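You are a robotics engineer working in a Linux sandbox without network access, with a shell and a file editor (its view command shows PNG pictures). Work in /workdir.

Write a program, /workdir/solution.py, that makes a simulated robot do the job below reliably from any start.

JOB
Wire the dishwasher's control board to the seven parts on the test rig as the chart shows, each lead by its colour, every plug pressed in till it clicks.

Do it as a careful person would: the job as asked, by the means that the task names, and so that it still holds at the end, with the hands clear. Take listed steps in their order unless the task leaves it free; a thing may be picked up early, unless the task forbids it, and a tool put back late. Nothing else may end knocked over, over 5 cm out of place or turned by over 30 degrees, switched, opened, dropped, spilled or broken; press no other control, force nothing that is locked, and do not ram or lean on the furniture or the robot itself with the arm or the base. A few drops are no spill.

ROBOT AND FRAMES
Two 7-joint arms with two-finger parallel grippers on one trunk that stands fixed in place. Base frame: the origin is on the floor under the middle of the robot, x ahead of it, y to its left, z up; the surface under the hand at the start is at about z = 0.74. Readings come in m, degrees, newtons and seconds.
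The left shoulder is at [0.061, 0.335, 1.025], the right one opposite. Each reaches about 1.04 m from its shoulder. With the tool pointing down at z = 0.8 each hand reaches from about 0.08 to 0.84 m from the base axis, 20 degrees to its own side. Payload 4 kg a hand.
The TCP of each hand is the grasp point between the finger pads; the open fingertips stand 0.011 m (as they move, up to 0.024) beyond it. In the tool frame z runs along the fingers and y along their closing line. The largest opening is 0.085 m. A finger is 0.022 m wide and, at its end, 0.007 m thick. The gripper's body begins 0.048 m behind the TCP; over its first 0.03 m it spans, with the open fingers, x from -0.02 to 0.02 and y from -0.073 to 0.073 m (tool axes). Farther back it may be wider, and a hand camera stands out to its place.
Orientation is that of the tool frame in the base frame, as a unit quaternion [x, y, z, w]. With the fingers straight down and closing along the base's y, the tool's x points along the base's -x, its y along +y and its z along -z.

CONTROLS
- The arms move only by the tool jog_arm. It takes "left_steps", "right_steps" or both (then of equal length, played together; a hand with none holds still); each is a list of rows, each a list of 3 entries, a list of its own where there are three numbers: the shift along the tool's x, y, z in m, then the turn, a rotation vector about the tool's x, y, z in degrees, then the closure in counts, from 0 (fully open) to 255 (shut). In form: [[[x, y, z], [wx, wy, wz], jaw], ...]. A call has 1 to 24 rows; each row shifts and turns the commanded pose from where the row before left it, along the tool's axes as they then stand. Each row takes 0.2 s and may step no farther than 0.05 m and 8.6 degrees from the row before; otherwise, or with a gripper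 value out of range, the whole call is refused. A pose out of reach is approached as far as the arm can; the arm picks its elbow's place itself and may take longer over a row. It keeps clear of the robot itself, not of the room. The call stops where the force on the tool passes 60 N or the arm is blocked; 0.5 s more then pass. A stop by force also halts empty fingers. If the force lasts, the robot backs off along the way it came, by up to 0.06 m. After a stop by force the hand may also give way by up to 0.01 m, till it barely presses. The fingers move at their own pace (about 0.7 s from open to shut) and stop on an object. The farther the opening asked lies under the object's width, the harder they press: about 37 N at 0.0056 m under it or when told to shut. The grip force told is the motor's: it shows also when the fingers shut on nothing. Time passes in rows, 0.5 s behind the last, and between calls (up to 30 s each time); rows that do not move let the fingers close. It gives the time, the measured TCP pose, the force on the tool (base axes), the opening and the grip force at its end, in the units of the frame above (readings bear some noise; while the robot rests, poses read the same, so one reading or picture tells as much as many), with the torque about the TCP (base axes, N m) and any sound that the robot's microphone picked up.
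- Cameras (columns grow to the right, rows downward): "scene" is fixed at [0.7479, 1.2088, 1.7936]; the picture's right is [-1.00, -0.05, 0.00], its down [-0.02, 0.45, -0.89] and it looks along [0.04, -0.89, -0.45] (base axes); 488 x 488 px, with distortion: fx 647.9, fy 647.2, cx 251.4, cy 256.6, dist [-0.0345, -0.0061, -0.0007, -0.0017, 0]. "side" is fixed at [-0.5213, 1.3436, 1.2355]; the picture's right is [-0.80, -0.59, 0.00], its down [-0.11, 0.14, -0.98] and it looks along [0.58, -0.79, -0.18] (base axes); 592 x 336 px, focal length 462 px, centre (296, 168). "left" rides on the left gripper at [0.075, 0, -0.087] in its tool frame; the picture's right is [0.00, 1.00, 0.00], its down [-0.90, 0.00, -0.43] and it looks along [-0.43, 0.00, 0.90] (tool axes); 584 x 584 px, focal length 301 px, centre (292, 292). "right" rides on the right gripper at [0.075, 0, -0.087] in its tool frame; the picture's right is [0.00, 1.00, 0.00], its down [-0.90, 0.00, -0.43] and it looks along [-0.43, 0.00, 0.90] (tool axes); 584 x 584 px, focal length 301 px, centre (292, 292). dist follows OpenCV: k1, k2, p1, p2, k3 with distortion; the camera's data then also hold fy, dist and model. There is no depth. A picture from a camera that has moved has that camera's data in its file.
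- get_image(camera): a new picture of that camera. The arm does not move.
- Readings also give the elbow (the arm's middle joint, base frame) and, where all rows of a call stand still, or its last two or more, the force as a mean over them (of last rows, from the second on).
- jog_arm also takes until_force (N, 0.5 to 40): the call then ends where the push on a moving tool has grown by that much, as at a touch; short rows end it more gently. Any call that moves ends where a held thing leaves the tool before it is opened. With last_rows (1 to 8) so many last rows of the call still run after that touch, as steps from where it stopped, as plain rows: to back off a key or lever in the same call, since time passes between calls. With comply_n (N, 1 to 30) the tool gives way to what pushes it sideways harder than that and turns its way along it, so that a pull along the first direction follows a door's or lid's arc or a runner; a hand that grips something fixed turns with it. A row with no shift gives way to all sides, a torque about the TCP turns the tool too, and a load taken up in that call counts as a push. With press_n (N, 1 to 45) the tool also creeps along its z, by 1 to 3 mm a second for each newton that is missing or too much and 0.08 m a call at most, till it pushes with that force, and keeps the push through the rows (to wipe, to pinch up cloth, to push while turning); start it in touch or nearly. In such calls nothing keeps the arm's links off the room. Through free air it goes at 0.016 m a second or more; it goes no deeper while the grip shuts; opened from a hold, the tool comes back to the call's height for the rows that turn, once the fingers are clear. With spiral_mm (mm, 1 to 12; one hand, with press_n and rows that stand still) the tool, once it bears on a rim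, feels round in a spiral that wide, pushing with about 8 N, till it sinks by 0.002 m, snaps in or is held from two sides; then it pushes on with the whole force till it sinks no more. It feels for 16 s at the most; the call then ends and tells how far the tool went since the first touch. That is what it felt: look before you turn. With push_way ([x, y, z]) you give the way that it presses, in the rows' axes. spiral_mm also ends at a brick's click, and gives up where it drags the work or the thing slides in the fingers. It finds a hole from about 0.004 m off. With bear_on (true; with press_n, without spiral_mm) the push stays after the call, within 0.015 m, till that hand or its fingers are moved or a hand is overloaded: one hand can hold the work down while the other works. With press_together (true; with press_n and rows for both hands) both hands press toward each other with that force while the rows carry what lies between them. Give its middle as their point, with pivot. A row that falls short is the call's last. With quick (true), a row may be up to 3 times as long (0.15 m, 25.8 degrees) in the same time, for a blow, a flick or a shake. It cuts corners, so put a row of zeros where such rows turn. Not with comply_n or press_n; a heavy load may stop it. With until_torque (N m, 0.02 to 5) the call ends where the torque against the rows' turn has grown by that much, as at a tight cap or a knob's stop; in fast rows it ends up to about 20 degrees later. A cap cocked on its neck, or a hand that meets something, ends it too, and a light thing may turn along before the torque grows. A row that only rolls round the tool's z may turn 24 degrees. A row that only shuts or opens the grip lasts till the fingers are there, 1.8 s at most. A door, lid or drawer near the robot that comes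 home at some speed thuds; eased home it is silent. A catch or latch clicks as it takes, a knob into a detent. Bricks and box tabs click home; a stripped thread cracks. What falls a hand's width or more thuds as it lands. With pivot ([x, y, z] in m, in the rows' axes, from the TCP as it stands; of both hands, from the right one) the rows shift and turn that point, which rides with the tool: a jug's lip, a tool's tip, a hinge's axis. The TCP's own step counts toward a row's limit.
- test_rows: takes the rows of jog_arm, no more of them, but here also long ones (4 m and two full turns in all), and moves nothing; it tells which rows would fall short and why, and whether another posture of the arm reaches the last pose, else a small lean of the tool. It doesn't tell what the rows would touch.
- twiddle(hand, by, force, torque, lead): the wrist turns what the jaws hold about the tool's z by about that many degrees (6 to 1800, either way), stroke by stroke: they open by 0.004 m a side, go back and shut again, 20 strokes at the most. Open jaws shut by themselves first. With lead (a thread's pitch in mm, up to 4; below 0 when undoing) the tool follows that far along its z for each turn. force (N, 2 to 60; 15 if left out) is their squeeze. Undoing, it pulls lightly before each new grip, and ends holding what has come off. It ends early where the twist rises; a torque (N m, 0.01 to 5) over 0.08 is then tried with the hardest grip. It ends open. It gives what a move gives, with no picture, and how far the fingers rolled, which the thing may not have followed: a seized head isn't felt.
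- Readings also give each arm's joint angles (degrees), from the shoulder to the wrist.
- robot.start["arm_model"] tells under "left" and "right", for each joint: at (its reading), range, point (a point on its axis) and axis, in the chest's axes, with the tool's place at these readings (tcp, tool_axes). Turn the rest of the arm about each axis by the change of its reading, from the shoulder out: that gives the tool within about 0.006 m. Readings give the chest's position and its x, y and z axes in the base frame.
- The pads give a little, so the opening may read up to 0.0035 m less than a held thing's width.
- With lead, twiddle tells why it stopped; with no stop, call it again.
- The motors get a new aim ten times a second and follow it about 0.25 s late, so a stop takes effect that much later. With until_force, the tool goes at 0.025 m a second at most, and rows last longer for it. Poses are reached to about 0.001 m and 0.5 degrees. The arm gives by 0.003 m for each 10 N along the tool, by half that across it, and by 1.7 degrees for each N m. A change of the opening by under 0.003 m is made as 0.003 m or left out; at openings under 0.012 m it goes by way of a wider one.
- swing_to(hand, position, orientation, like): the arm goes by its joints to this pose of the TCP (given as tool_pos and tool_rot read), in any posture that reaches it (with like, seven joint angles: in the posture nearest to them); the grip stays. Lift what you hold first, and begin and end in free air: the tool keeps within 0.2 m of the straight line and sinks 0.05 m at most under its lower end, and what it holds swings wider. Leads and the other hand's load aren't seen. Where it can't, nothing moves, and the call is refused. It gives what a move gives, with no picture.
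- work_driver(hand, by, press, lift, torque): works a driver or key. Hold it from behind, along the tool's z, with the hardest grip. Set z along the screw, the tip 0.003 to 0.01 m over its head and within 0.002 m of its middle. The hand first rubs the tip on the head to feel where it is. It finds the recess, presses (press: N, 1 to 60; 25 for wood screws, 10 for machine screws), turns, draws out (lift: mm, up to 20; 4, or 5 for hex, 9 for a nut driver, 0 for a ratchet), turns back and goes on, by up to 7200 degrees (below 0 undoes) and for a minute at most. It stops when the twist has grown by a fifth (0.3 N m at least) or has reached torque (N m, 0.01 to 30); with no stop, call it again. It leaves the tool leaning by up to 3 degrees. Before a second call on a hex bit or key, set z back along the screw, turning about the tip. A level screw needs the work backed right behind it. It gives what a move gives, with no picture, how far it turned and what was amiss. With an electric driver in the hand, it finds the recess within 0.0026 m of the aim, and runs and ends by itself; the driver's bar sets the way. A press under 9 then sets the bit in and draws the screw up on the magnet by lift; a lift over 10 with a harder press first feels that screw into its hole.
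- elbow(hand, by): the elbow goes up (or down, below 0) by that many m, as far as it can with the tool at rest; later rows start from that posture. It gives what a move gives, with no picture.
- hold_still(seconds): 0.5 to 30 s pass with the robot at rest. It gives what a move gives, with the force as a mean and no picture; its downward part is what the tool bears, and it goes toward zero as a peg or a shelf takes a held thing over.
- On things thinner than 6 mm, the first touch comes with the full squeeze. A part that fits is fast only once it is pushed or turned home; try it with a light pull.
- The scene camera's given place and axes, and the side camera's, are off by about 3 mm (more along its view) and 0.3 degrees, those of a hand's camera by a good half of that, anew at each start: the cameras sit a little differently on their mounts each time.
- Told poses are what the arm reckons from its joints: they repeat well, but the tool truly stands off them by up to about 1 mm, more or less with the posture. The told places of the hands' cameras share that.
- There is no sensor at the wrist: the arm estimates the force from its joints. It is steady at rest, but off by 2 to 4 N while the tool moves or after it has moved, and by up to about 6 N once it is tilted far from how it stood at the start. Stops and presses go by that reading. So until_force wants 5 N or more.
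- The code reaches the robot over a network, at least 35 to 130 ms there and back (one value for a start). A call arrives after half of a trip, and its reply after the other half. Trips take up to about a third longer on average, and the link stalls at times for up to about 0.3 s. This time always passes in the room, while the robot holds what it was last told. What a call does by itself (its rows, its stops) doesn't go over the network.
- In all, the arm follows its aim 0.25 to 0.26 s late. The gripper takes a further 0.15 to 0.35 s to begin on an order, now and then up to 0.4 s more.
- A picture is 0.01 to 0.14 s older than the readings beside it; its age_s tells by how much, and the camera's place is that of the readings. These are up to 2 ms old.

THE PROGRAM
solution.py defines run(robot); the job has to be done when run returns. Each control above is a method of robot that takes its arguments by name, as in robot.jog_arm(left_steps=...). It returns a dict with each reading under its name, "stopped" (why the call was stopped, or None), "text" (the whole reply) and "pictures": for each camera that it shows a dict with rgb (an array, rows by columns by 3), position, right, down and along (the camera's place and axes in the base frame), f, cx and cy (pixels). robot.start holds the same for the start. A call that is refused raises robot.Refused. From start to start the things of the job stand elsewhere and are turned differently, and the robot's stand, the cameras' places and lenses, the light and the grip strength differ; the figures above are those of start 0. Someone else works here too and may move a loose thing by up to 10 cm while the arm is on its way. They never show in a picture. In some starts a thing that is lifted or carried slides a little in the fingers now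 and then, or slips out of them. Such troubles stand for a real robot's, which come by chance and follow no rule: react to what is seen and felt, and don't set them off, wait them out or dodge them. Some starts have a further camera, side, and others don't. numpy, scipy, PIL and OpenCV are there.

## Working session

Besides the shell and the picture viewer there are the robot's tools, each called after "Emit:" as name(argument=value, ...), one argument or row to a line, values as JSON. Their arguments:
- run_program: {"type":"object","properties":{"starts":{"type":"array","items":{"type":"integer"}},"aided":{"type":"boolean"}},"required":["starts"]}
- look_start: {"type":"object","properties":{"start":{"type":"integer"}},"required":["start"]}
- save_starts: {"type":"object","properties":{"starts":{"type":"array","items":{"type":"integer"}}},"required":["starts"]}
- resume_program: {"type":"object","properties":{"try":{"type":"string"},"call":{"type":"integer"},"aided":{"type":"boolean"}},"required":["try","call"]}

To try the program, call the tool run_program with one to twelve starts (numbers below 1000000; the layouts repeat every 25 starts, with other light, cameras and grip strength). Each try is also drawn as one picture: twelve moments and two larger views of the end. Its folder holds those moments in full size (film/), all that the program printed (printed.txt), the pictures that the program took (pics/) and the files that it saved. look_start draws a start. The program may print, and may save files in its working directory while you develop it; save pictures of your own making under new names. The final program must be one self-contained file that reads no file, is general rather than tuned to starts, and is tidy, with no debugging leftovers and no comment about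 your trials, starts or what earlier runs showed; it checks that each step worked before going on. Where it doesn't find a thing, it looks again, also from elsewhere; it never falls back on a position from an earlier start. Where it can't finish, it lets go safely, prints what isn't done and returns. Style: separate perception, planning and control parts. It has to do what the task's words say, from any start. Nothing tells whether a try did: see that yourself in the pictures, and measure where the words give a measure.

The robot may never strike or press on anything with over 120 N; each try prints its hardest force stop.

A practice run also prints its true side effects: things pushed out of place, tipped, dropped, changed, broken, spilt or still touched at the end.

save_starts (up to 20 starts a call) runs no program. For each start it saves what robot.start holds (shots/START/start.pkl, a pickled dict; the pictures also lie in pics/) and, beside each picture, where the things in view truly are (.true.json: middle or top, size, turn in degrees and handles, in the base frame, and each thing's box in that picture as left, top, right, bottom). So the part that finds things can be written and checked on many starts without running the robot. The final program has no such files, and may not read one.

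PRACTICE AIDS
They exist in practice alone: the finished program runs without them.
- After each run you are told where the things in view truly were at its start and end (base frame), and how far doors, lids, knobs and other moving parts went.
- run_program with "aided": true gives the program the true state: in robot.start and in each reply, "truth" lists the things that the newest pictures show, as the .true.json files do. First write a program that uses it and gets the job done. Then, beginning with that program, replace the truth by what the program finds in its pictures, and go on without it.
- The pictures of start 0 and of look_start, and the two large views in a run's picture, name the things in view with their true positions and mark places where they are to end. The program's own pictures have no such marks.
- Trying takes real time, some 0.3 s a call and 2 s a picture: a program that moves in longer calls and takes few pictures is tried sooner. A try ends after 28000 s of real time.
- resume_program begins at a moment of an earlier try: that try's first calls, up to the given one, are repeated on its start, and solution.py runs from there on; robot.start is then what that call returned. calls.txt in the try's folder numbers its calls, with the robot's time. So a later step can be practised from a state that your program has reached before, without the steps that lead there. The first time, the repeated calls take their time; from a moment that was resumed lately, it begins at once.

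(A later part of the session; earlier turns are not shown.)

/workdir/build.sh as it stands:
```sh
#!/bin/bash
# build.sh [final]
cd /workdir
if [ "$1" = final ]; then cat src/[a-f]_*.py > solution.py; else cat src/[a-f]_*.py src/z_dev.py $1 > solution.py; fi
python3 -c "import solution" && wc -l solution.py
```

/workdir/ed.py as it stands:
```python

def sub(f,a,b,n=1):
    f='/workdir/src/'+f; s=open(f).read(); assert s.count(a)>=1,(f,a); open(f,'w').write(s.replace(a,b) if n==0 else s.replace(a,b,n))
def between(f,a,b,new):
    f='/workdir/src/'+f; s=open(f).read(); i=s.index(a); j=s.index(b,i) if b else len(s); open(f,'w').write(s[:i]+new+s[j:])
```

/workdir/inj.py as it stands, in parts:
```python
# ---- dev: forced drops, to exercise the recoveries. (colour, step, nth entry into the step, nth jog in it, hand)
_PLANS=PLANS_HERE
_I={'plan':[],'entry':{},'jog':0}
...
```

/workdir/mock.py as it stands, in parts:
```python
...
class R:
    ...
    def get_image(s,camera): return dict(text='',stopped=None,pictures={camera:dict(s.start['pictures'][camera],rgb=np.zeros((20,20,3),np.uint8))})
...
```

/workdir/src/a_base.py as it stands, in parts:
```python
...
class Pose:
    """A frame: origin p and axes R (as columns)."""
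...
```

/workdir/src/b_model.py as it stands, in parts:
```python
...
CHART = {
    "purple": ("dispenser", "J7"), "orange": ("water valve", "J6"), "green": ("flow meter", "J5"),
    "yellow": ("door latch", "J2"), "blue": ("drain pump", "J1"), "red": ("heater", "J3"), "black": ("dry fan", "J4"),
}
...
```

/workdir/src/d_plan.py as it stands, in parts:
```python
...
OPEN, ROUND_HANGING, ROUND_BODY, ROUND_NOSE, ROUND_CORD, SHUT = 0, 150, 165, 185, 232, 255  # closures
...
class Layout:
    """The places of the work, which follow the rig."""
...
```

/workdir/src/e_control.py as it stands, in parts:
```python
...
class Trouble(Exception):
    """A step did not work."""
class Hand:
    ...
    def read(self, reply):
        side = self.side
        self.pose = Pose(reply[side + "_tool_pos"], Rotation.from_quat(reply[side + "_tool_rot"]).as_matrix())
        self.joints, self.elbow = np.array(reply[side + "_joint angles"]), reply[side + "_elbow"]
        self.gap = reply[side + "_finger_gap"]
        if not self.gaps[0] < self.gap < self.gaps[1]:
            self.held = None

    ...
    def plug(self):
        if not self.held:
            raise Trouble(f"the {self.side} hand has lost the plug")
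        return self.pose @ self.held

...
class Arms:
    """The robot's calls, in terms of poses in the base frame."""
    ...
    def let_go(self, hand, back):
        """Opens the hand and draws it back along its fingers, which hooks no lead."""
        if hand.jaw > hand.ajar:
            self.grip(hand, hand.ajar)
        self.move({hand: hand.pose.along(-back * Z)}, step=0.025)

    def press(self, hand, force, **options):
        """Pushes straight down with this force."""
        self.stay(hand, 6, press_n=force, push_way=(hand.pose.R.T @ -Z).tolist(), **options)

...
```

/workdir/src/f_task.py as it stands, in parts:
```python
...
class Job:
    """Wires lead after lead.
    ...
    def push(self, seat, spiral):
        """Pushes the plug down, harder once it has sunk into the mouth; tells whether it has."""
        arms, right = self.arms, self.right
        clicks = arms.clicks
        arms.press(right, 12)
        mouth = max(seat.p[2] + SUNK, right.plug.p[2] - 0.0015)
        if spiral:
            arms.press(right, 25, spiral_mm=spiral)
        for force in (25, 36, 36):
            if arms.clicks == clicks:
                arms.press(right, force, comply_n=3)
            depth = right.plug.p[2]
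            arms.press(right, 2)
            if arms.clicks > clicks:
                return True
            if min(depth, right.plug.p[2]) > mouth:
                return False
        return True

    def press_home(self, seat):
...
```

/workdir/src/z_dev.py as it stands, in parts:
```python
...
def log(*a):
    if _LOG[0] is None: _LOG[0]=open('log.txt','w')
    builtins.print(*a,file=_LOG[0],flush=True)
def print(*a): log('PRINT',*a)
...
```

Emit:
resume_program(
  try="027_start92",
  call=305,
  aided=true,
)

```text
start 92: the program ran to its end; ended at 445 s after 8 calls; force stops 0; side effects: none; picture: runs/028_start92/film.png
truly, at the start (base frame, m): yellow harness lead middle [0.586, -0.009, 0.747]; yellow harness plug middle [0.574, -0.106, 0.75], turned -94.0 degrees; yellow harness plug middle [0.612, -0.103, 0.75], turned -84.0 degrees; blue harness lead middle [0.635, -0.754, 0.747]; blue harness plug middle [0.616, -0.658, 0.75], turned -90.0 degrees; blue harness plug middle [0.654, -0.658, 0.75], turned -92.0 degrees; green harness lead middle [0.658, -0.004, 0.747]; green harness plug middle [0.646, -0.101, 0.75], turned -89.0 degrees; green harness plug middle [0.684, -0.098, 0.75], turned -92.0 degrees; red harness lead middle [0.707, -0.753, 0.747]; red harness plug middle [0.688, -0.658, 0.75], turned -88.0 degrees; red harness plug middle [0.726, -0.658, 0.75], turned -87.0 degrees; purple harness lead middle [0.73, 0.001, 0.747]; purple harness plug middle [0.718, -0.096, 0.75], turned -94.0 degrees; purple harness plug middle [0.756, -0.093, 0.75], turned -84.0 degrees; black harness lead middle [0.779, -0.754, 0.747]
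truly, at the end (base frame, m): yellow harness lead middle [0.66, -0.297, 0.836]; yellow harness plug middle [0.686, -0.243, 0.782], turned -176.0 degrees; yellow harness plug middle [0.589, -0.306, 0.789], turned 3.0 degrees; blue harness lead middle [0.635, -0.754, 0.747]; blue harness plug middle [0.616, -0.658, 0.75], turned -90.0 degrees; blue harness plug middle [0.654, -0.658, 0.75], turned -92.0 degrees; green harness lead middle [0.665, -0.41, 0.818]; green harness plug middle [0.692, -0.343, 0.782], turned -176.0 degrees; green harness plug middle [0.597, -0.444, 0.788], turned 4.0 degrees; red harness lead middle [0.707, -0.753, 0.747]; red harness plug middle [0.688, -0.658, 0.75], turned -88.0 degrees; red harness plug middle [0.726, -0.658, 0.75], turned -87.0 degrees; purple harness lead middle [0.67, -0.507, 0.812]; purple harness plug middle [0.697, -0.443, 0.782], turned -176.0 degrees; purple harness plug middle [0.602, -0.536, 0.788], turned 4.0 degrees; black harness lead middle [0.779, -0.754, 0.747]
before [[0.686, -0.243, 0.782], [0.589, -0.306, 0.79]] [ 0.573 -0.307  0.809]
pressed [[0.686, -0.243, 0.782], [0.589, -0.306, 0.789]] [ 0.572 -0.308  0.808]
unloaded [[0.686, -0.243, 0.782], [0.589, -0.306, 0.789]] [ 0.573 -0.307  0.808]
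free [[0.686, -0.243, 0.782], [0.589, -0.306, 0.789]] [ 0.5   -0.313  0.89 ]
```

```bash
cd /workdir; diff -r old/src027 src | head -30; cat > res_late.py <<'E'


def run(robot):
    arms=Arms(robot); r=arms.right; r.jaw=SHUT; arms.left.jaw=ROUND_NOSE
    def tr(tag):
        rep=robot.get_image(camera='right')
        T=[t for t in rep['truth'] if t['name'].startswith('yellow harness plug')][1]
        builtins.print(tag,{k:v for k,v in T.items() if k in('centre','tilt','yaw','top')},r.pose.p.round(4),r.gap)
    tr('before')
    for f in (25,25,36,36):
        arms.press(r,f,comply_n=3); tr('pressed %d'%f)
        arms.press(r,2); tr('unloaded')
    arms.let_go(r,0.11); tr('free')
E
./build.sh res_late.py
```

```text
diff -r old/src027/f_task.py src/f_task.py
147a148,150
>         if not reaches(plug @ body_grasp(SLANT), "right"):
>             arms.go({left: [left.placing(station)]}, within=0.001)
>             plug = left.plug
203c206,209
<         ready = (left.plug @ body_grasp(SLANT)).along(-0.05 * Z)
---
>         behind = body_grasp(SLANT).along(-0.05 * Z)
>         if not reaches(left.plug @ behind, "right"):
>             arms.go({left: [within_reach(left.placing(Pose(left.plug.p, UPRIGHT)), "left", Z)]})
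>         ready = left.plug @ behind
1235 solution.py
```

Emit:
resume_program(
  try="027_start92",
  call=305,
  aided=true,
)

```text
start 92: the program ran to its end; ended at 457 s after 20 calls; force stops 0; side effects: none; picture: runs/029_start92/film.png
truly, at the start (base frame, m): yellow harness lead middle [0.586, -0.009, 0.747]; yellow harness plug middle [0.574, -0.106, 0.75], turned -94.0 degrees; yellow harness plug middle [0.612, -0.103, 0.75], turned -84.0 degrees; blue harness lead middle [0.635, -0.754, 0.747]; blue harness plug middle [0.616, -0.658, 0.75], turned -90.0 degrees; blue harness plug middle [0.654, -0.658, 0.75], turned -92.0 degrees; green harness lead middle [0.658, -0.004, 0.747]; green harness plug middle [0.646, -0.101, 0.75], turned -89.0 degrees; green harness plug middle [0.684, -0.098, 0.75], turned -92.0 degrees; red harness lead middle [0.707, -0.753, 0.747]; red harness plug middle [0.688, -0.658, 0.75], turned -88.0 degrees; red harness plug middle [0.726, -0.658, 0.75], turned -87.0 degrees; purple harness lead middle [0.73, 0.001, 0.747]; purple harness plug middle [0.718, -0.096, 0.75], turned -94.0 degrees; purple harness plug middle [0.756, -0.093, 0.75], turned -84.0 degrees; black harness lead middle [0.779, -0.754, 0.747]
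truly, at the end (base frame, m): yellow harness lead middle [0.662, -0.297, 0.835]; yellow harness plug middle [0.686, -0.243, 0.782], turned -176.0 degrees; yellow harness plug middle [0.59, -0.306, 0.788], turned 3.0 degrees; blue harness lead middle [0.635, -0.754, 0.747]; blue harness plug middle [0.616, -0.658, 0.75], turned -90.0 degrees; blue harness plug middle [0.654, -0.658, 0.75], turned -92.0 degrees; green harness lead middle [0.665, -0.41, 0.818]; green harness plug middle [0.692, -0.343, 0.782], turned -176.0 degrees; green harness plug middle [0.597, -0.444, 0.788], turned 4.0 degrees; red harness lead middle [0.707, -0.753, 0.747]; red harness plug middle [0.688, -0.658, 0.75], turned -88.0 degrees; red harness plug middle [0.726, -0.658, 0.75], turned -87.0 degrees; purple harness lead middle [0.67, -0.507, 0.812]; purple harness plug middle [0.697, -0.443, 0.782], turned -176.0 degrees; purple harness plug middle [0.602, -0.536, 0.788], turned 4.0 degrees; black harness lead middle [0.779, -0.754, 0.747]
before {'centre': [0.589, -0.306, 0.79], 'yaw': 3.0, 'tilt': 4} [ 0.573 -0.307  0.809] 0.0169
pressed 25 {'centre': [0.589, -0.306, 0.789], 'yaw': 3.0, 'tilt': 4} [ 0.572 -0.308  0.808] 0.0169
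unloaded {'centre': [0.589, -0.306, 0.789], 'yaw': 3.0, 'tilt': 4} [ 0.573 -0.308  0.808] 0.0169
pressed 25 {'centre': [0.589, -0.306, 0.789], 'yaw': 3.0, 'tilt': 4} [ 0.573 -0.307  0.808] 0.0169
unloaded {'centre': [0.589, -0.306, 0.789], 'yaw': 3.0, 'tilt': 3} [ 0.573 -0.308  0.808] 0.0169
pressed 36 {'centre': [0.589, -0.306, 0.788], 'yaw': 3.0, 'tilt': 3} [ 0.573 -0.307  0.806] 0.0169
unloaded {'centre': [0.589, -0.306, 0.788], 'yaw': 3.0, 'tilt': 2} [ 0.573 -0.308  0.807] 0.0169
pressed 36 {'centre': [0.589, -0.306, 0.788], 'yaw': 3.0, 'tilt': 1} [ 0.573 -0.307  0.806] 0.0169
unloaded {'centre': [0.59, -0.306, 0.788], 'yaw': 3.0, 'tilt': 0} [ 0.574 -0.307  0.806] 0.0169
free {'centre': [0.59, -0.306, 0.788], 'yaw': 3.0, 'tilt': 0} [ 0.497 -0.313  0.886] 0.0295
```

```bash
cd /workdir; cat > t13.py <<'E'
import glob,pickle,numpy as np,sys,collections,re
C=collections.Counter(); odd=[]
for d in sorted(sum((glob.glob(f'runs/{r}_start*') for r in sys.argv[1:]),[])):
    last={}
    for f in sorted(glob.glob(d+'/p[0-9][0-9][0-9].pkl')):
        p=pickle.load(open(f,'rb'))
        if p['step']!='inspect' or not p['truth']: continue
        for t in p['truth']:
            if t['name'].endswith('plug') and 0.778<t['centre'][2]<0.8:
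                last[t['name'],t['centre'][0]>.64]=(t['centre'][2],t.get('tilt'))
    for k,v in last.items():
        C[v]+=1
        if v[0] not in(0.782,0.788) or (v[1] or 0)>2: odd.append((d[5:],k[0].split()[0],v))
print(sorted(C.items(),key=str)); print(odd[:30])
E
python3 t13.py 019 020 023 024 025 027
```

```text
[((0.782, 0), 83), ((0.782, 1), 157), ((0.782, 2), 23), ((0.782, 3), 7), ((0.788, 0), 122), ((0.788, 1), 137), ((0.788, 2), 4), ((0.789, 0), 2), ((0.789, 1), 3), ((0.789, 2), 1), ((0.79, 1), 1)]
[('019_start36', 'blue', (0.789, 1)), ('019_start40', 'blue', (0.789, 1)), ('019_start41', 'purple', (0.782, 3)), ('019_start41', 'green', (0.782, 3)), ('020_start48', 'purple', (0.782, 3)), ('020_start48', 'purple', (0.789, 0)), ('023_start76', 'purple', (0.782, 3)), ('024_start60', 'yellow', (0.782, 3)), ('024_start62', 'red', (0.789, 2)), ('025_start83', 'purple', (0.789, 1)), ('025_start89', 'purple', (0.782, 3)), ('025_start90', 'blue', (0.789, 0)), ('027_start23', 'yellow', (0.782, 3)), ('027_start92', 'yellow', (0.79, 1))]
```

```bash
cd /workdir; cat > patch29.py <<'E'
from ed import *
sub('f_task.py','''        for force in (25, 36, 36):
            if arms.clicks == clicks:
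                arms.press(right, force, comply_n=3)
            depth = right.plug.p[2]
            arms.press(right, 2)
            if arms.clicks > clicks:
                return True
            if min(depth, right.plug.p[2]) > mouth:
                return False
        return True
''','''        for force in (25, 36, 36):
            arms.press(right, force, comply_n=3)
            depth, home = right.plug.p[2], arms.clicks > clicks
            arms.press(right, 2)
            if home:                        # a plug that clicks only as the push eases may still be cocked
                return True
            if arms.clicks == clicks and min(depth, right.plug.p[2]) > mouth:
                return False
        return True
''')
E
python3 patch29.py; ./build.sh && python3 mock.py 3
cat >> inj.py <<'E'
_hand_over=Job.hand_over
def _ho(self):
    for it in list(_I['plan']):
        if it[:2]==(_S['colour'],'miss') and it[2]==_S['step']:
            _I['plan'].remove(it); log('## FORCED MISS',it); raise Trouble('forced miss')
    _hand_over(self)
Job.hand_over=_ho
E
cat > mkres.py <<'E'
# mkres(run_dir, call, plan) -> res_now.py : carries on from the saved state of that step
import pickle,numpy as np
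def mkres(d,call,plan=()):
    s=pickle.load(open(f'runs/{d}/s{call:04d}.pkl','rb'))
    L=lambda v: v.tolist() if isinstance(v,np.ndarray) else [L(x) for x in v] if isinstance(v,(list,tuple)) else {k:L(x) for k,x in v.items()} if isinstance(v,dict) else v
    src=open('inj.py').read().replace('PLANS_HERE','{}')+f'''
_ST={L(s)!r}
def _prep(self):
    _I['plan']={list(plan)!r}
    self.seated=dict(_ST['seated']); self.layout=Layout(Pose(*_ST['rig']))
    self.last_handled={{c:np.array(_ST['last'].get(c,[.68,-.66,.75])) for c in CHART}}
    for h in self.arms.hands:
        j,o,held=_ST['hands'][h.side]; h.jaw=j; h.camera_offset=np.array(o); h.held=held and Pose(*held)
Job.prepare=_prep
'''
    open('res_now.py','w').write(src)
E
python3 -c "
from mkres import mkres
mkres('027_start88',386,[('black','miss','regrip',0,'')])"; ./build.sh res_now.py
```

```text
1221 solution.py
0 t 651 low 0.746 troubles 0 []
1 t 975 low 0.746 troubles 12 []
2 t 759 low 0.746 troubles 2 []
1283 solution.py
```

Emit:
resume_program(
  try="027_start88",
  call=386,
  aided=true,
)

```text
start 88: the program ran to its end; ended at 974 s after 265 calls; force stops 0; side effects: none; picture: runs/030_start88/film.png
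truly, at the start (base frame, m): yellow harness lead middle [0.613, 0.049, 0.747]; yellow harness plug middle [0.58, -0.043, 0.75], turned -107.0 degrees; yellow harness plug middle [0.617, -0.049, 0.75], turned -97.0 degrees; blue harness lead middle [0.64, -0.774, 0.747]; blue harness plug middle [0.612, -0.681, 0.75], turned -84.0 degrees; blue harness plug middle [0.65, -0.677, 0.75], turned -86.0 degrees; green harness lead middle [0.684, 0.037, 0.747]; green harness plug middle [0.651, -0.054, 0.75], turned -102.0 degrees; green harness plug middle [0.688, -0.06, 0.75], turned -105.0 degrees; red harness lead middle [0.712, -0.767, 0.747]; red harness plug middle [0.684, -0.674, 0.75], turned -82.0 degrees; red harness plug middle [0.722, -0.67, 0.75], turned -82.0 degrees; purple harness lead middle [0.755, 0.027, 0.747]; purple harness plug middle [0.722, -0.065, 0.75], turned -107.0 degrees; purple harness plug middle [0.759, -0.071, 0.75], turned -97.0 degrees; black harness lead middle [0.784, -0.76, 0.747]
truly, at the end (base frame, m): yellow harness lead middle [0.65, -0.273, 0.836]; yellow harness plug middle [0.678, -0.221, 0.782], turned -179.0 degrees; yellow harness plug middle [0.577, -0.277, 0.788], turned 0.0 degrees; blue harness lead middle [0.677, -0.225, 0.802]; blue harness plug middle [0.752, -0.252, 0.782], turned 1.0 degrees; blue harness plug middle [0.578, -0.231, 0.788], turned 180.0 degrees; green harness lead middle [0.653, -0.383, 0.829]; green harness plug middle [0.676, -0.321, 0.782], turned -179.0 degrees; green harness plug middle [0.574, -0.415, 0.788], turned 0.0 degrees; red harness lead middle [0.575, -0.167, 0.757]; red harness plug middle [0.575, -0.125, 0.746], turned 165.0 degrees; red harness plug middle [0.612, -0.159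, 0.748], turned -57.0 degrees; purple harness lead middle [0.651, -0.489, 0.809]; purple harness plug middle [0.674, -0.421, 0.782], turned 179.0 degrees; purple harness plug middle [0.572, -0.507, 0.788], turned -1.0 degrees; black harness lead middle [0.68, -0.414, 0.82]
```

```bash
cd /workdir; python3 sm.py 030 900 88; awk '/^== regrip red/{p=1} p{print; n++} n>50{exit}' runs/030_start88/log.txt | cut -c1-200
```

```text
88  red:GCI[33 right has lost plug]rTCL[65 left missed plug]rCLIT{99 thud}[99 (left): held thing left tool]r.Us{114 pop}CL[124 free red plug was not seen]rCL[137 free red plug was not seen]rCL[150 free red plug was not seen]rCL[163 free red plug was not seen]Dr. bla:PLG#[203 forced miss]rTCLITI.[264 Not done: red lead is not plugged into] 

== regrip red | t None call 0 wall 0
   mv r 255  [ 666.2 -670.5  900.8] q [-28  62   6  28  -5  87 -52] f [ 0. -0. -1.] gap 0.0172  t 552.4 c 1 
   mv r 255  [ 666.9 -671.5 1209.6] q [-40  40 -11  27  -9  85  -5] f [ 0.  1. -1.] gap 0.0168  t 554.6 c 2 
   mv r 255  [ 597.2 -126.7 1210.6] q [ 16  16 -18  66  23  71 -72] f [-0.  1.  0.] gap 0.0168  t 558.0 c 3 
   mv r 255  [ 598.3 -128.3 1120.7] q [  34   10   -3  114   94   33 -113] f [-0.  1. -2.] gap 0.0172  t 560.4 c 4 
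   mv l 185  [ 578.9   15.7 1038.8] q [-10  62 -21  99  82 -86 -45] f [ 2.  4. -2.] gap 0.0227  t 562.2 c 5 
   mv l 185  [ 594.6  -79.  1069.7] q [ -1  60 -24  94  73 -79 -47] f [ 3.  3. -2.] gap 0.0227  t 563.5 c 6 
   pic 1 l  inhand r [5.3 0.5 1.6] 
   pic 2 r  inhand r [5.3 0.5 1.6] 
   fit [1, 2] 0.58 [ 611.8 -128.3 1097.3] d [ 3.2 -0.2  1.9] [ -0. -13.   0.]  vs truth [-0.6  0.7 -0.2] tilt 40 yaw -1.0
   mv l 185  [ 594.4  -96.6 1077.1] q [  0  58 -27  97  68 -73 -57] f [ 4.  2. -1.] gap 0.0227  t 565.0 c 9 
   mv l 185  [ 598.9 -116.1 1081.3] q [  1  58 -27  95  66 -71 -58] f [ 1.  5. -2.] gap 0.0227  t 566.0 c 10 
   mv l 255  [ 598.9 -116.1 1082.6] q [  1  57 -27  95  66 -71 -58] f [ 1.  5. -2.] gap 0.006  t 567.4 c 11 
   mv r 165  [ 598.7 -128.3 1120.9] q [  34   10   -3  114   94   33 -113] f [ 0.  2. -1.] gap 0.03  t 568.6 c 12 
   mv l 255  [ 600.3 -116.4 1080.9] q [  2  60 -25  91  70 -75 -48] f [ 2.  4. -2.] gap 0.006  t 569.6 c 13 
   mv l 255  [ 601.2 -115.3 1083. ] q [  1  60 -26  91  70 -75 -48] f [ 2.  5. -1.] gap 0.006  t 570.4 c 14 
   mv r 165  [ 602.5 -127.8 1129.4] q [ 15  12 -19  93  39  43 -54] f [ 1.  1. -1.] gap 0.03  t 572.1 c 15 
   mv r 165  [ 606.3 -127.  1132.6] q [ 11  23 -23  67  22  71 -34] f [ 0.  2. -0.] gap 0.03  t 573.5 c 16 
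   mv r 165  [ 612.2 -128.1 1132.8] q [ 13  38 -23  38  17  99 -26] f [-1. -0.  1.] gap 0.03  t 574.9 c 17 
   mv r 255  [ 612.1 -128.  1132.8] q [ 13  38 -22  38  17  99 -27] f [-1.  1.  1.] gap 0.0168  t 576.3 c 18 
   mv l 185  [ 601.  -115.6 1082.9] q [  2  60 -26  90  70 -75 -48] f [ 2.  4. -1.] gap 0.0227  t 577.5 c 19 
   mv l 185  [ 591.5  -58.5 1064.4] q [ -3  61 -24  95  75 -80 -46] f [ 1.  3. -3.] gap 0.0227  t 578.7 c 20 
== catch red | t 578.7 call 20 wall 43
   mv r 255  [ 596.1 -128.5 1154.3] q [ 13  16 -21  78  26  60 -40] f [0. 2. 1.] gap 0.0168  t 580.1 c 21 
   mv l 150  [656.9 -36.3 865.9] q [  0  78 -10  64  94 -80 -37] f [ 3.  2. -0.] gap 0.0348  t 582.0 c 22 
   pic 3 l  inhand r [-0.8 -0.4 -0.6] 
   mv l 150  [618.4 -45.1 867.5] q [  0  70 -18 102  59 -71   2] f [ 2.  4. -1.] gap 0.0348  t 583.6 c 24 
   pic 4 l  inhand r [-0.6 -0.3 -0.6] 
   fit [3, 4] 1.02 [ 659.  -122.   885.1] d [-0.   0.1 -0. ] [-0. -0. -0.] rv [ 5.  2. 13.] vs truth [-0.8  0.4 -0.8] tilt 5 yaw -168.0
   mv l 150  [639.5 -42.3 877.7] q [  0  68 -14  88  80 -67 -22] f [ 1.  2. -1.] gap 0.0348  t 586.1 c 26 
   mv l 150  [650.2 -80.2 875. ] q [  2  70 -15  83  79 -64 -23] f [ 3.  4. -0.] gap 0.0348  t 586.9 c 27 
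   pic 5 l  inhand r [-0.6  0.9 -0.6] 
   fit [3, 4, 5] 0.93 [ 658.7 -122.   885.1] d [-0.2 -0.   0. ] [-1. -0. -1.] rv [ 4.  2. 14.] vs truth [-0.  -0.5 -0.8] tilt 5 yaw -168.0
   mv l 150  [ 655.5 -110.4  872.2] q [  5  70 -16  82  74 -61 -21] f [ 3.  5. -1.] gap 0.0348  t 588.5 c 29 
   mv l 255  [ 654.4 -110.1  872.3] q [  5  70 -16  83  74 -61 -21] f [ 3.  4. -0.] gap 0.006  t 589.9 c 30 
== carry heater | t 589.9 call 30 wall 59
   mv l 255  [ 655.3 -109.7  971.8] q [  4  59 -18  86  76 -58 -29] f [1. 3. 0.] gap 0.006  t 591.2 c 31 
   mv r 255  [ 596.2 -218.9 1114.6] q [  0  11 -19  90  18  48 -27] f [0. 1. 0.] gap 0.0168  t 591.2 c 31 
   mv l 255  [ 660.3 -256.6  961.2] q [ 18  75 -17  50  89 -62 -51] f [ 1.  2. -1.] gap 0.006  t 594.0 c 32 
   mv r 255  [ 718.3 -369.5  962.8] q [-16  33 -18  88  19  27 -12] f [-1.  1.  0.] gap 0.0168  t 594.0 c 32 
   mv l 255  [ 661.7 -257.7  910.5] q [ 19  80 -16  47  88 -63 -48] f [ 2.  2. -2.] gap 0.006  t 595.2 c 33 
   mv r 255  [ 717.4 -370.8  904.3] q [-13  37 -14  93  21  18 -14] f [0. 1. 0.] gap 0.0023  t 595.2 c 33 
   pic 6 r  inhand l [ 0.3  1.8 -0.3] 
   rig [ 575.6 -368.   780.7] d [0.  0.1 0. ] -1.18 [0.3 0.7]
== plug_in red heater | t 595.2 call 34 wall 70
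!! TROUBLE plug_in the right hand has lost the plug
PRINT red lead: the right hand has lost the plug
== recover | t 595.2 call 34 wall 70
   mv r 165  [ 717.3 -371.   904.4] q [-13  37 -14  93  21  18 -14] f [0. 1. 0.] gap 0.0304  t 596.8 c 35 
   mv r 165  [ 695.5 -370.3  938.1] q [-15  32 -16  95  20  21 -13] f [-0.  2.  0.] gap 0.0304  t 597.8 c 36 
== take red | t 597.8 call 36 wall 75
```

View /workdir/runs/030_start88/film.png

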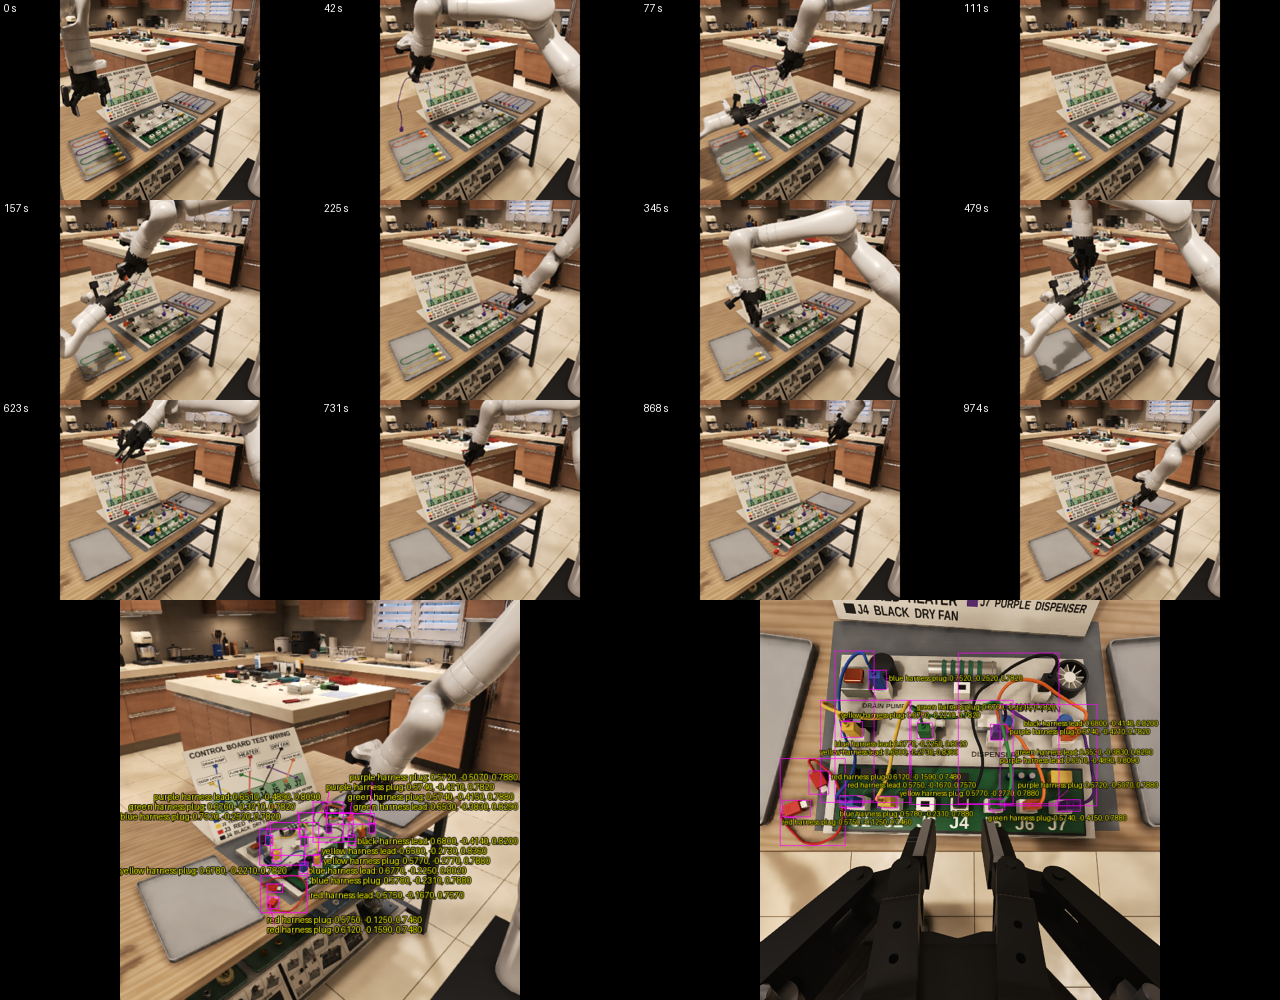

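```bash
cd /workdir; awk '/^== take red/{p=1} p{print; n++} n>125{exit}' runs/030_start88/log.txt | grep -v '^   rig' | sed -e 's/q \[[^]]*\] //' -e 's/  */ /g' | cut -c1-170
```

```text
== take red | t 597.8 call 36 wall 75
 mv r 165 [ 621.1 -370.1 995.2] f [0. 2. 0.] gap 0.0304 t 599.2 c 37 
 mv r 165 [ 621.2 -267.3 995.2] f [1. 1. 1.] gap 0.0304 t 601.2 c 38 
 pic 7 l inhand l [ 0.7 1.5 -0.4] 
 pic 8 r inhand l [ 0.7 1.5 -0.4] 
 fit [7, 8] 0.66 [ 660.8 -268.8 924.8] d [-0.5 2.3 0.6] [-4. -0. -0.] vs truth [-1.2 -0.3 -1. ] tilt 0 yaw 180.0
 mv r 165 [ 634. -265.8 973.9] f [-1. 1. -0.] gap 0.0304 t 602.6 c 41 
 mv r 165 [ 646.8 -267.2 954.7] f [-0. 1. 0.] gap 0.0304 t 603.6 c 42 
 mv r 165 [ 647.6 -266.7 953.8] f [-1. 1. 0.] gap 0.0304 t 604.4 c 43 
 mv r 255 [ 647.6 -267. 954. ] f [-1. 1. 0.] gap 0.0175 t 605.8 c 44 
 mv l 185 [ 661.2 -257.2 911.3] f [ 3. 3. -2.] gap 0.0227 t 607.0 c 45 
 mv l 185 [ 660.4 -198. 911.3] f [ 1. 2. -2.] gap 0.0227 t 608.3 c 46 
== catch red | t 608.3 call 46 wall 95
 mv l 185 [ 660.8 -118.6 959.9] f [ 2. 4. -2.] gap 0.0227 t 610.2 c 47 
 mv l 185 [ 559.5 250.8 1070.4] f [ 1. 1. -1.] gap 0.0227 t 612.8 c 48 
== lift | t 612.8 call 48 wall 102
 mv r 255 {'until_force': 12} [ 647.4 -266.9 1110.3] f [-0. 1. -0.] gap 0.0172 t 619.9 c 49 
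 mv r 255 [ 612.1 -123.8 1202.8] f [-0. 0. 0.] gap 0.0172 t 622.6 c 50 
 mv r 255 [ 596.8 -128.1 1154.5] f [ 0. 0. -1.] gap 0.0172 t 625.2 c 51 
 mv l 150 [657.4 -34.1 867. ] f [3. 4. 0.] gap 0.0348 t 628.5 c 52 
 pic 9 l inhand r [ 0.9 0.2 -0.4] 
 mv l 150 [618.3 -46.2 866.5] f [3. 3. 1.] gap 0.0348 t 630.8 c 54 
 pic 10 l inhand r [ 1. 0.2 -0.3] 
 fit [9, 10] -0.07 [ 653.5 -128.7 882.5] d [-3.5 0.6 -1.5] [-2. -9. 1.] vs truth [ 16.5 39.5 -20.3] tilt 56 yaw -139.0
 fit [9, 10] 0.05 [ 653.1 -128.9 884.9] d [-1.2 3.7 -3.9] [2. 2. 2.] vs truth [ 14.8 39.3 -17.9] tilt 56 yaw -139.0
 fit [9, 10] 0.08 [ 653.3 -129.3 885.5] d [-2.9 -2.6 -4.5] [ -1. 2. -11.] vs truth [ 15.1 38.5 -17.3] tilt 56 yaw -139.0
 fit [9, 10] 0.87 [ 633.3 -171.5 904.9] d [-5.7 9.5 -3.9] [-23. -51. -40.] vs truth [-0.6 0.8 -1. ] tilt 56 yaw -139.0
 fit [9, 10] 0.31 [ 638.3 -161.9 899.3] d [-0.4 0.6 1.7] [-11. -8. -1.] vs truth [ 1.9 5.9 -3.7] tilt 56 yaw -139.0
 fit [9, 10] 0.87 [ 633.4 -171.7 904.9] d [-11.2 0. -3.9] [ 4. -56. 14.] vs truth [-0.6 0.7 -1. ] tilt 56 yaw -139.0
 fit [9, 10] 0.58 [ 631.9 -183.9 901.5] d [-7.1 1.9 -4.5] [ -6. -56. -9.] vs truth [ -0.3 -14.7 -4.5] tilt 56 yaw -139.0
 fit [9, 10] 0.34 [ 638.9 -180.4 896.8] d [-1.5 -0.7 0.2] [-10. -9. 11.] vs truth [ 2.5 -12.9 -6.2] tilt 56 yaw -139.0
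 fit [9, 10] 0.54 [ 632. -180.9 901.6] d [-2.5 -6.6 -4.6] [ 21. -42. 27.] vs truth [ -1.1 -11.2 -3.5] tilt 56 yaw -139.0
 fit [9, 10] 0.87 [ 633.4 -172.1 904.8] d [-0.1 0.3 0.2] [-0. -0. 0.] vs truth [-0.6 0.3 -1.1] tilt 56 yaw -139.0
 mv r 255 [ 620.4 -83. 1130.7] f [1. 1. 0.] gap 0.0172 t 633.4 c 56 
 mv l 150 [656.6 -37.3 866.9] f [ 0. 4. -1.] gap 0.0348 t 634.9 c 57 
 pic 11 l inhand r [ 0.5 0.6 -0.2] 
 mv l 150 [618.1 -44.6 867.7] f [ 2. 4. -0.] gap 0.0348 t 636.4 c 59 
 pic 12 l inhand r [ 0.5 -0.3 -0.3] 
 fit [11, 12] 0.28 [ 654.6 -128.9 877.8] d [-2.4 0.8 3.2] [ -4. -28. -20.] vs truth [-1.3 0.2 -1.8] tilt 57 yaw -141.0
 fit [11, 12] 0.28 [ 657.3 -126.4 877.3] d [-1.3 -1.1 3.7] [-13. -5. 8.] vs truth [ 0. 1.8 -1.7] tilt 57 yaw -141.0
 fit [11, 12] 0.65 [ 653.6 -129.6 881.1] d [-3.1 -2.2 -0.1] [ 9. -52. 4.] vs truth [-1.5 2.6 -0.5] tilt 57 yaw -141.0
 fit [11, 12] 0.22 [ 652.4 -112. 879.5] d [-2.6 1.9 1.5] [ 7. -19. 1.] vs truth [-4.2 15.2 0.2] tilt 57 yaw -141.0
 fit [11, 12] 0.20 [ 655.1 -115.6 879.8] d [4.9 2.7 1.2] [-15. 11. -9.] vs truth [-3.1 14.6 0.6] tilt 57 yaw -141.0
 fit [11, 12] 0.71 [ 653.1 -126.2 884.7] d [-15. 6.4 -3.7] [ -6. -58. 10.] vs truth [-2.9 7.1 2.5] tilt 57 yaw -141.0
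 fit [11, 12] 0.34 [ 653.1 -135.9 872.7] d [-1.9 5.8 0.3] [-26. -28. -23.] vs truth [-3.3 -4.3 -7.6] tilt 57 yaw -141.0
 fit [11, 12] 0.27 [ 655.1 -134.5 873.2] d [ 3.9 2.1 -0.2] [-31. 8. 1.] vs truth [-1.1 -3.8 -6.7] tilt 57 yaw -141.0
 fit [11, 12] 0.46 [ 655. -135.3 877.9] d [-4.5 2.7 -4.9] [ -2. -51. -3.] vs truth [-1.4 -2.3 -3.6] tilt 57 yaw -141.0
 fit [11, 12] 0.75 [ 653.1 -127.7 884.4] d [-0.2 0.8 1.2] [ 1. -0. 2.] vs truth [-2.8 5.6 2.1] tilt 57 yaw -141.0
 mv l 150 [584. -88.9 861.7] f [ 1. 5. -1.] gap 0.0348 t 640.2 c 61 
 mv l 150 [ 614.2 -113.9 870.2] f [ 3. 4. -2.] gap 0.0348 t 641.0 c 62 
 pic 13 l inhand r [ 0.5 0.6 -0.2] 
 fit [11, 12, 13] 0.73 [ 653.4 -129.5 883.3] d [0.4 1.2 1.8] [2. 0. 2.] vs truth [-2.3 3.6 1.1] tilt 57 yaw -141.0
 mv l 150 [ 638.3 -131.8 874.1] f [ 0. 7. -1.] gap 0.0348 t 642.5 c 64 
 mv l 255 [ 638.3 -131.4 874.2] f [ 1. 6. -0.] gap 0.012 t 643.9 c 65 
!! TROUBLE catch the left hand missed the plug
PRINT red lead: the left hand missed the plug
== recover | t 643.9 call 65 wall 163
 mv l 185 [ 638.4 -131.4 874.3] f [ 1. 6. -0.] gap 0.0227 t 645.1 c 66 
 mv l 185 [592.8 -93.2 863.6] f [ 3. 4. -1.] gap 0.0227 t 646.3 c 67 
 mv l 185 [533.2 -42.5 898.6] f [ 3. 6. -1.] gap 0.0227 t 647.6 c 68 
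 mv l 185 [ 560.7 249.1 1070.5] f [ 2. 2. -2.] gap 0.0227 t 650.9 c 69 
== catch red | t 650.9 call 69 wall 172
== lift | t 650.9 call 69 wall 172
 mv r 255 {'until_force': 12} [ 620.3 -83.7 1130.8] f [ 0. 2. -0.] gap 0.0172 t 651.7 c 70 
 mv r 255 [ 612.2 -123.4 1204.1] f [-2. 1. -2.] gap 0.0168 t 654.1 c 71 
 mv r 255 [ 597. -128.6 1153.1] f [-1. 1. -1.] gap 0.0172 t 656.7 c 72 
 mv l 150 [659.2 -34.2 866.9] f [ 3. 4. -0.] gap 0.0348 t 660.1 c 73 
 pic 14 l inhand r [ 0.7 0.2 -0.4] 
 mv l 150 [617.5 -46.4 866.1] f [ 2. 4. -4.] gap 0.0348 t 662.6 c 75 
 pic 15 l inhand r [ 0.8 0. -0.2] 
 fit [14, 15] 0.03 [ 657.4 -126.5 885.8] d [ 0.4 -1.6 -4.8] [ 8. 6. 12.] vs truth [ 18.5 41.6 -17.1] tilt 58 yaw -137.0
 fit [14, 15] 0.04 [ 654.6 -127.7 885.2] d [-1.5 1.9 -4.2] [ 3. 1. -6.] vs truth [ 16.1 41.2 -17.6] tilt 58 yaw -137.0
 fit [14, 15] 0.03 [ 654.6 -127.2 885.5] d [-0.5 -2.5 -4.5] [ -1. 5. -11.] vs truth [ 16.3 41.2 -17.3] tilt 58 yaw -137.0
 fit [14, 15] 0.64 [ 628.4 -160.4 906.1] d [-10.6 -1.6 -5.1] [ 13. -60. -1.] vs truth [-3.4 7.3 -0.5] tilt 58 yaw -137.0
 fit [14, 15] 0.31 [ 638. -159.4 899.8] d [-2.8 -0.5 1.2] [-11. -13. 0.] vs truth [ 1.9 8.9 -3.3] tilt 58 yaw -137.0
 fit [14, 15] 0.87 [ 633.4 -171.4 905.3] d [-10.9 -0.2 -4.3] [ 6. -57. 14.] vs truth [-0.4 2. -0.8] tilt 58 yaw -137.0
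 fit [14, 15] 0.52 [ 632. -185.4 901. ] d [-7. 3.4 -4. ] [ -1. -53. -13.] vs truth [ -0.3 -15.6 -4.7] tilt 58 yaw -137.0
 fit [14, 15] 0.30 [ 639.1 -180.9 896.8] d [-1. -0.6 0.2] [-11. -9. 11.] vs truth [ 2.8 -12.4 -6.3] tilt 58 yaw -137.0
 fit [14, 15] 0.50 [ 630.8 -181.7 901.3] d [-3.8 -7.3 -4.3] [ 27. -41. 31.] vs truth [ -1.9 -11.7 -4. ] tilt 58 yaw -137.0
 fit [14, 15] 0.89 [ 633.5 -172.2 905.2] d [-0.2 0.7 0.5] [-4. -1. -0.] vs truth [-0.6 1.5 -1. ] tilt 58 yaw -137.0
 mv r 255 [ 620.7 -83.8 1129.7] f [-0. 1. 0.] gap 0.0168 t 665.2 c 77 
 mv l 150 [657.2 -36.3 867.8] f [ 2. 4. -2.] gap 0.0348 t 667.0 c 78 
 pic 16 l inhand r [ 0.3 -0.2 -0.2] 
 mv l 150 [617.9 -46.2 866.1] f [2. 4. 1.] gap 0.0348 t 668.8 c 80 
 pic 17 l inhand r [ 0.4 -0.2 -0.4] 
 fit [16, 17] 0.33 [ 655.9 -121.7 880.7] d [-1.1 -6.3 0.3] [17. 22. -6.] vs truth [-5.6 4. 1.1] tilt 59 yaw -138.0
 fit [16, 17] 0.27 [ 657.1 -122.3 880.4] d [-4.9 -2.9 0.6] [ 16. -14. 19.] vs truth [-3.1 3.4 1.2] tilt 59 yaw -138.0
 fit [16, 17] 0.25 [ 657.5 -122.4 880.4] d [ 5.2 -2.4 0.6] [ 0. 23. 5.] vs truth [-3. 3.2 1.1] tilt 59 yaw -138.0
 fit [16, 17] 0.64 [ 652.7 -128.7 881.5] d [-2.3 10.6 -4.5] [-17. -53. -37.] vs truth [-1.7 3. -0.4] tilt 59 yaw -138.0
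 fit [16, 17] 0.29 [ 657. -118.6 877.4] d [ 1.5 -1.4 -0.4] [-14. -8. 5.] vs truth [-0. 9.4 -1.7] tilt 59 yaw -138.0
 fit [16, 17] 0.87 [ 653. -128.3 883.4] d [-9.8 3.4 -6.4] [ 0. -60. 11.] vs truth [-2.3 4.7 1. ] tilt 59 yaw -138.0
 fit [16, 17] 0.35 [ 654.7 -137. 876.1] d [-8.3 3. -3.1] [ -8. -47. -24.] vs truth [ 0.6 -7.1 -4.9] tilt 59 yaw -138.0
 fit [16, 17] 0.25 [ 659.2 -132.6 874.6] d [-3.1 2.5 -1.6] [-17. -8. 13.] vs truth [ 2.5 -4.7 -4.6] tilt 59 yaw -138.0
 fit [16, 17] 0.67 [ 653.3 -130.9 880.3] d [-2.1 -9.9 -7.3] [ 16. -53. 6.] vs truth [-1.1 0.8 -1.7] tilt 59 yaw -138.0
 fit [16, 17] 0.87 [ 653.1 -128.5 883.4] d [-0. 0.2 0.1] [-0. -0. 0.] vs truth [-2.2 4.5 1. ] tilt 59 yaw -138.0
 mv l 150 [583.4 -86.6 869.7] f [ 2. 3. -2.] gap 0.0348 t 672.7 c 82 
 mv l 150 [ 613.9 -111.7 871.9] f [ 0. 3. -1.] gap 0.0348 t 673.5 c 83 
 pic 18 l inhand r [ 0.3 0.8 -0.2] 
 fit [16, 17, 18] 0.84 [ 652.9 -128.7 882.9] d [ 0.3 -0.1 0.5] [2. 0. 2.] vs truth [-2.3 4.1 0.5] tilt 59 yaw -138.0
 mv l 150 [ 636.8 -130.2 875. ] f [2. 5. 0.] gap 0.0348 t 675.0 c 85 
 mv l 255 [ 636.9 -130.1 875. ] f [2. 5. 0.] gap 0.006 t 676.5 c 86 
== carry heater | t 676.5 call 86 wall 219
 mv l 255 [ 636.7 -129.9 974.4] f [ 3. 4. -1.] gap 0.006 t 678.4 c 87 
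 mv r 255 [ 620.9 -173.7 1089.2] f [-0. 2. -0.] gap 0.0168 t 678.4 c 87 
 mv l 255 [ 659.9 -257.9 961. ] f [3. 3. 0.] gap 0.006 t 681.8 c 88 
 mv r 255 [ 717.5 -370. 964.1] f [-0. 1. 0.] gap 0.0168 t 681.8 c 88 
 mv l 255 [ 660.7 -257.1 911.1] f [ 3. 4. -1.] gap 0.006 t 683.5 c 89 
 mv r 255 [ 716.9 -372.8 903.5] f [-0. 1. 0.] gap 0.0168 t 683.5 c 89 
 pic 19 r inhand l [0.3 5.4 2.3] inhand r [-0.2 -0.1 -0.4] 
== plug_in red heater | t 683.5 call 90 wall 237
 mv r 255 [ 736.2 -370.4 834.7] f [-1. 2. 1.] gap 0.0168 t 684.9 c 91 
 mv r 255 [ 735.8 -371. 817.9] f [-2. 3. 3.] gap 0.0168 t 685.9 c 92 
 mv r 255 [ 737.4 -371.5 816.7] f [-2. 3. 3.] gap 0.0168 t 686.7 c 93 
 mv r 255 {'press_n': 12} [ 737.1 -371.5 810.1] f [-5. 3. 11.] gap 0.0168 plug [ 750.5 -371.8 781.1] t 688.6 c 94 
 mv r 255 {'press_n': 25} [ 736.3 -371.7 803.9] f [-2. 2. 20.] gap 0.0168 plug [ 750.2 -372.1 775.1] t 690.4 c 95 heard: snap
 mv r 255 {'press_n': 2} [ 736.5 -371.7 803.5] f [7. 1. 1.] gap 0.0168 plug [ 750.1 -372.1 774.6] t 692.2 c 96 
 mv r 165 [ 736.8 -371.3 806.1] f [-1. 2. 4.] gap 0.0308 t 694.2 c 97 
 mv r 165 [ 672. -370.4 892.3] f [ 1. 2. -2.] gap 0.03 t 695.8 c 98 
== take red | t 695.8 call 98 wall 294
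 mv r 165 [ 618.5 -370.9 997.1] f [ 0. 1. -0.] gap 0.03 t 697.3 c 99 heard: thud | stopped in row 3 (left hand): the held thing left the tool; the commanded pose is now t
!! TROUBLE take stopped in row 3 (left hand): the held thing left the tool; the commanded pose is now the measured one
PRINT red lead: stopped in row 3 (left hand): the held thing left the tool; the commanded pose is now the measured one
== recover | t 697.3 call 99 wall 300
 mv r 165 [ 596.7 -371.1 1030.2] f [ 0. 2. -1.] gap 0.03 t 698.3 c 100 
 mv l 185 [ 661.1 -256.6 910.9] f [ 1. 2. -1.] gap 0.0227 t 699.5 c 101 
```

```bash
cd /workdir; awk '/^== unplug/{p=1} p{print; n++} n>62{exit}' runs/030_start88/log.txt | grep -v '^   rig' | sed -e 's/q \[[^]]*\] //' -e 's/  */ /g' | cut -c1-150 | grep -v '^ fit' ; grep -n 'def ' tools.py off.py | cut -c1-140
```

```text
== unplug heater | t 708.1 call 108 wall 314
== grasp_in heater | t 708.1 call 108 wall 314
 mv r 165 [ 531.3 -367.2 959.4] f [-0. 1. -0.] gap 0.03 t 709.2 c 109 
 mv r 165 [ 736.4 -371.8 960.3] f [-0. 1. -0.] gap 0.03 t 711.7 c 110 
 mv r 165 [ 736.8 -371.1 839.2] f [0. 0. 1.] gap 0.03 t 713.1 c 111 
 mv r 165 {'until_force': 12} [ 736.5 -370.9 803.4] f [-1. 1. 1.] gap 0.03 t 715.4 c 112 
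 mv r 255 [ 736.5 -371.3 803.8] f [-3. -0. 2.] gap 0.0168 t 717.5 c 113 
 mv r 255 [ 737.6 -370. 833.1] f [ 0. 2. -1.] gap 0.0168 t 719.3 c 114 heard: pop
== catch red | t 719.3 call 114 wall 343
== lift | t 719.3 call 114 wall 343
 mv r 255 {'until_force': 12} [ 738.3 -370.4 1109.1] f [ 0. 1. -1.] gap 0.0168 t 731.0 c 115 
 mv r 255 [ 612.6 -124.8 1203.7] f [-1. 0. -1.] gap 0.0172 t 733.4 c 116 
 mv r 255 [ 597.3 -128.3 1154.6] f [-0. 1. -0.] gap 0.0168 t 735.8 c 117 
 mv l 150 [657. -36.7 867.3] f [ 1. 3. -2.] gap 0.0348 t 738.6 c 118 
 pic 21 l inhand r [-0.5 0.5 -1.5] 
 mv l 150 [619.1 -43.9 867.1] f [ 1. 5. -1.] gap 0.0348 t 740.4 c 120 
 pic 22 l inhand r [-0.5 -0.3 -1.6] 
 mv l 150 [566.4 29. 867.2] f [ 1. 3. -1.] gap 0.0348 t 743.2 c 122 
 pic 23 l inhand r [-0.5 0. -1.5] 
 mv l 150 [641.4 53.4 867.7] f [ 2. 3. -1.] gap 0.0348 t 745.9 c 124 
 pic 24 l inhand r [-0.5 -0.3 -1.5] 
!! TROUBLE catch the free red plug was not seen
PRINT red lead: the free red plug was not seen
== recover | t 745.9 call 125 wall 438
 mv l 150 [634.1 133.3 917.1] f [ 2. 1. -1.] gap 0.0348 t 749.2 c 126 
 mv l 150 [ 560.2 249. 1070.4] f [ 3. 3. -1.] gap 0.0348 t 751.0 c 127 
== catch red | t 751.0 call 127 wall 451
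== lift | t 751.0 call 127 wall 451
 mv r 255 {'until_force': 12} [ 597.1 -128.2 1154.2] f [0. 1. 0.] gap 0.0168 t 751.8 c 128 
 mv r 255 [ 613.3 -124. 1203.8] f [-1. 0. -1.] gap 0.0168 t 754.2 c 129 
 mv r 255 [ 596.5 -129. 1153.2] f [-0. 2. -0.] gap 0.0168 t 756.6 c 130 
 mv l 150 [658.7 -34.7 867.9] f [ 2. 2. -2.] gap 0.0348 t 760.0 c 131 
 pic 25 l inhand r [-0.8 -0.2 -1.3] 
 mv l 150 [618.5 -46.8 866.7] f [ 3. 3. -0.] gap 0.0348 t 762.5 c 133 
 pic 26 l inhand r [-0.8 -0.3 -1.3] 
tools.py:2:def st(i): return pickle.load(open(f'/workdir/shots/{i}/start.pkl','rb'))
tools.py:3:def save(n,im): cv2.imwrite(f'/workdir/v/{n}.png', np.ascontiguousarray(im[...,::-1]) if im.ndim==3 else im)
tools.py:4:def tile(ims,n):
tools.py:12:def lab(im,t):
tools.py:14:def ld(run,n): return pickle.load(open(f'/workdir/runs/{run}/{n}.pkl','rb'))
tools.py:15:def pic(run,n):
tools.py:17:def up(im,k): return cv2.resize(np.ascontiguousarray(im),None,fx=k,fy=k,interpolation=cv2.INTER_CUBIC)
tools.py:18:def proj(c,P):
tools.py:27:def ray(c,uv):
tools.py:31:def onz(c,uv,z):
tools.py:33:def tri(obs):
tools.py:38:def ldp(run,n):
tools.py:43:def picp(run,n,cam=None):
off.py:6:def hp(d,s): return Pose(d[s+'_tool_pos'],Rotation.from_quat(d[s+'_tool_rot']).as_matrix())
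off.py:7:def mkview(d,off,cam=None,gains=np.ones(3)):
off.py:10:def calib(run):
off.py:13:def draw(v,poses,k=4,half=40,col=(0,255,255),at=None):
off.py:22:def pv(run,n):
off.py:24:def fits(run): return pickle.load(open(f'/workdir/runs/{run}/fits.pkl','rb'))
off.py:25:def tr(v,col,P):
```

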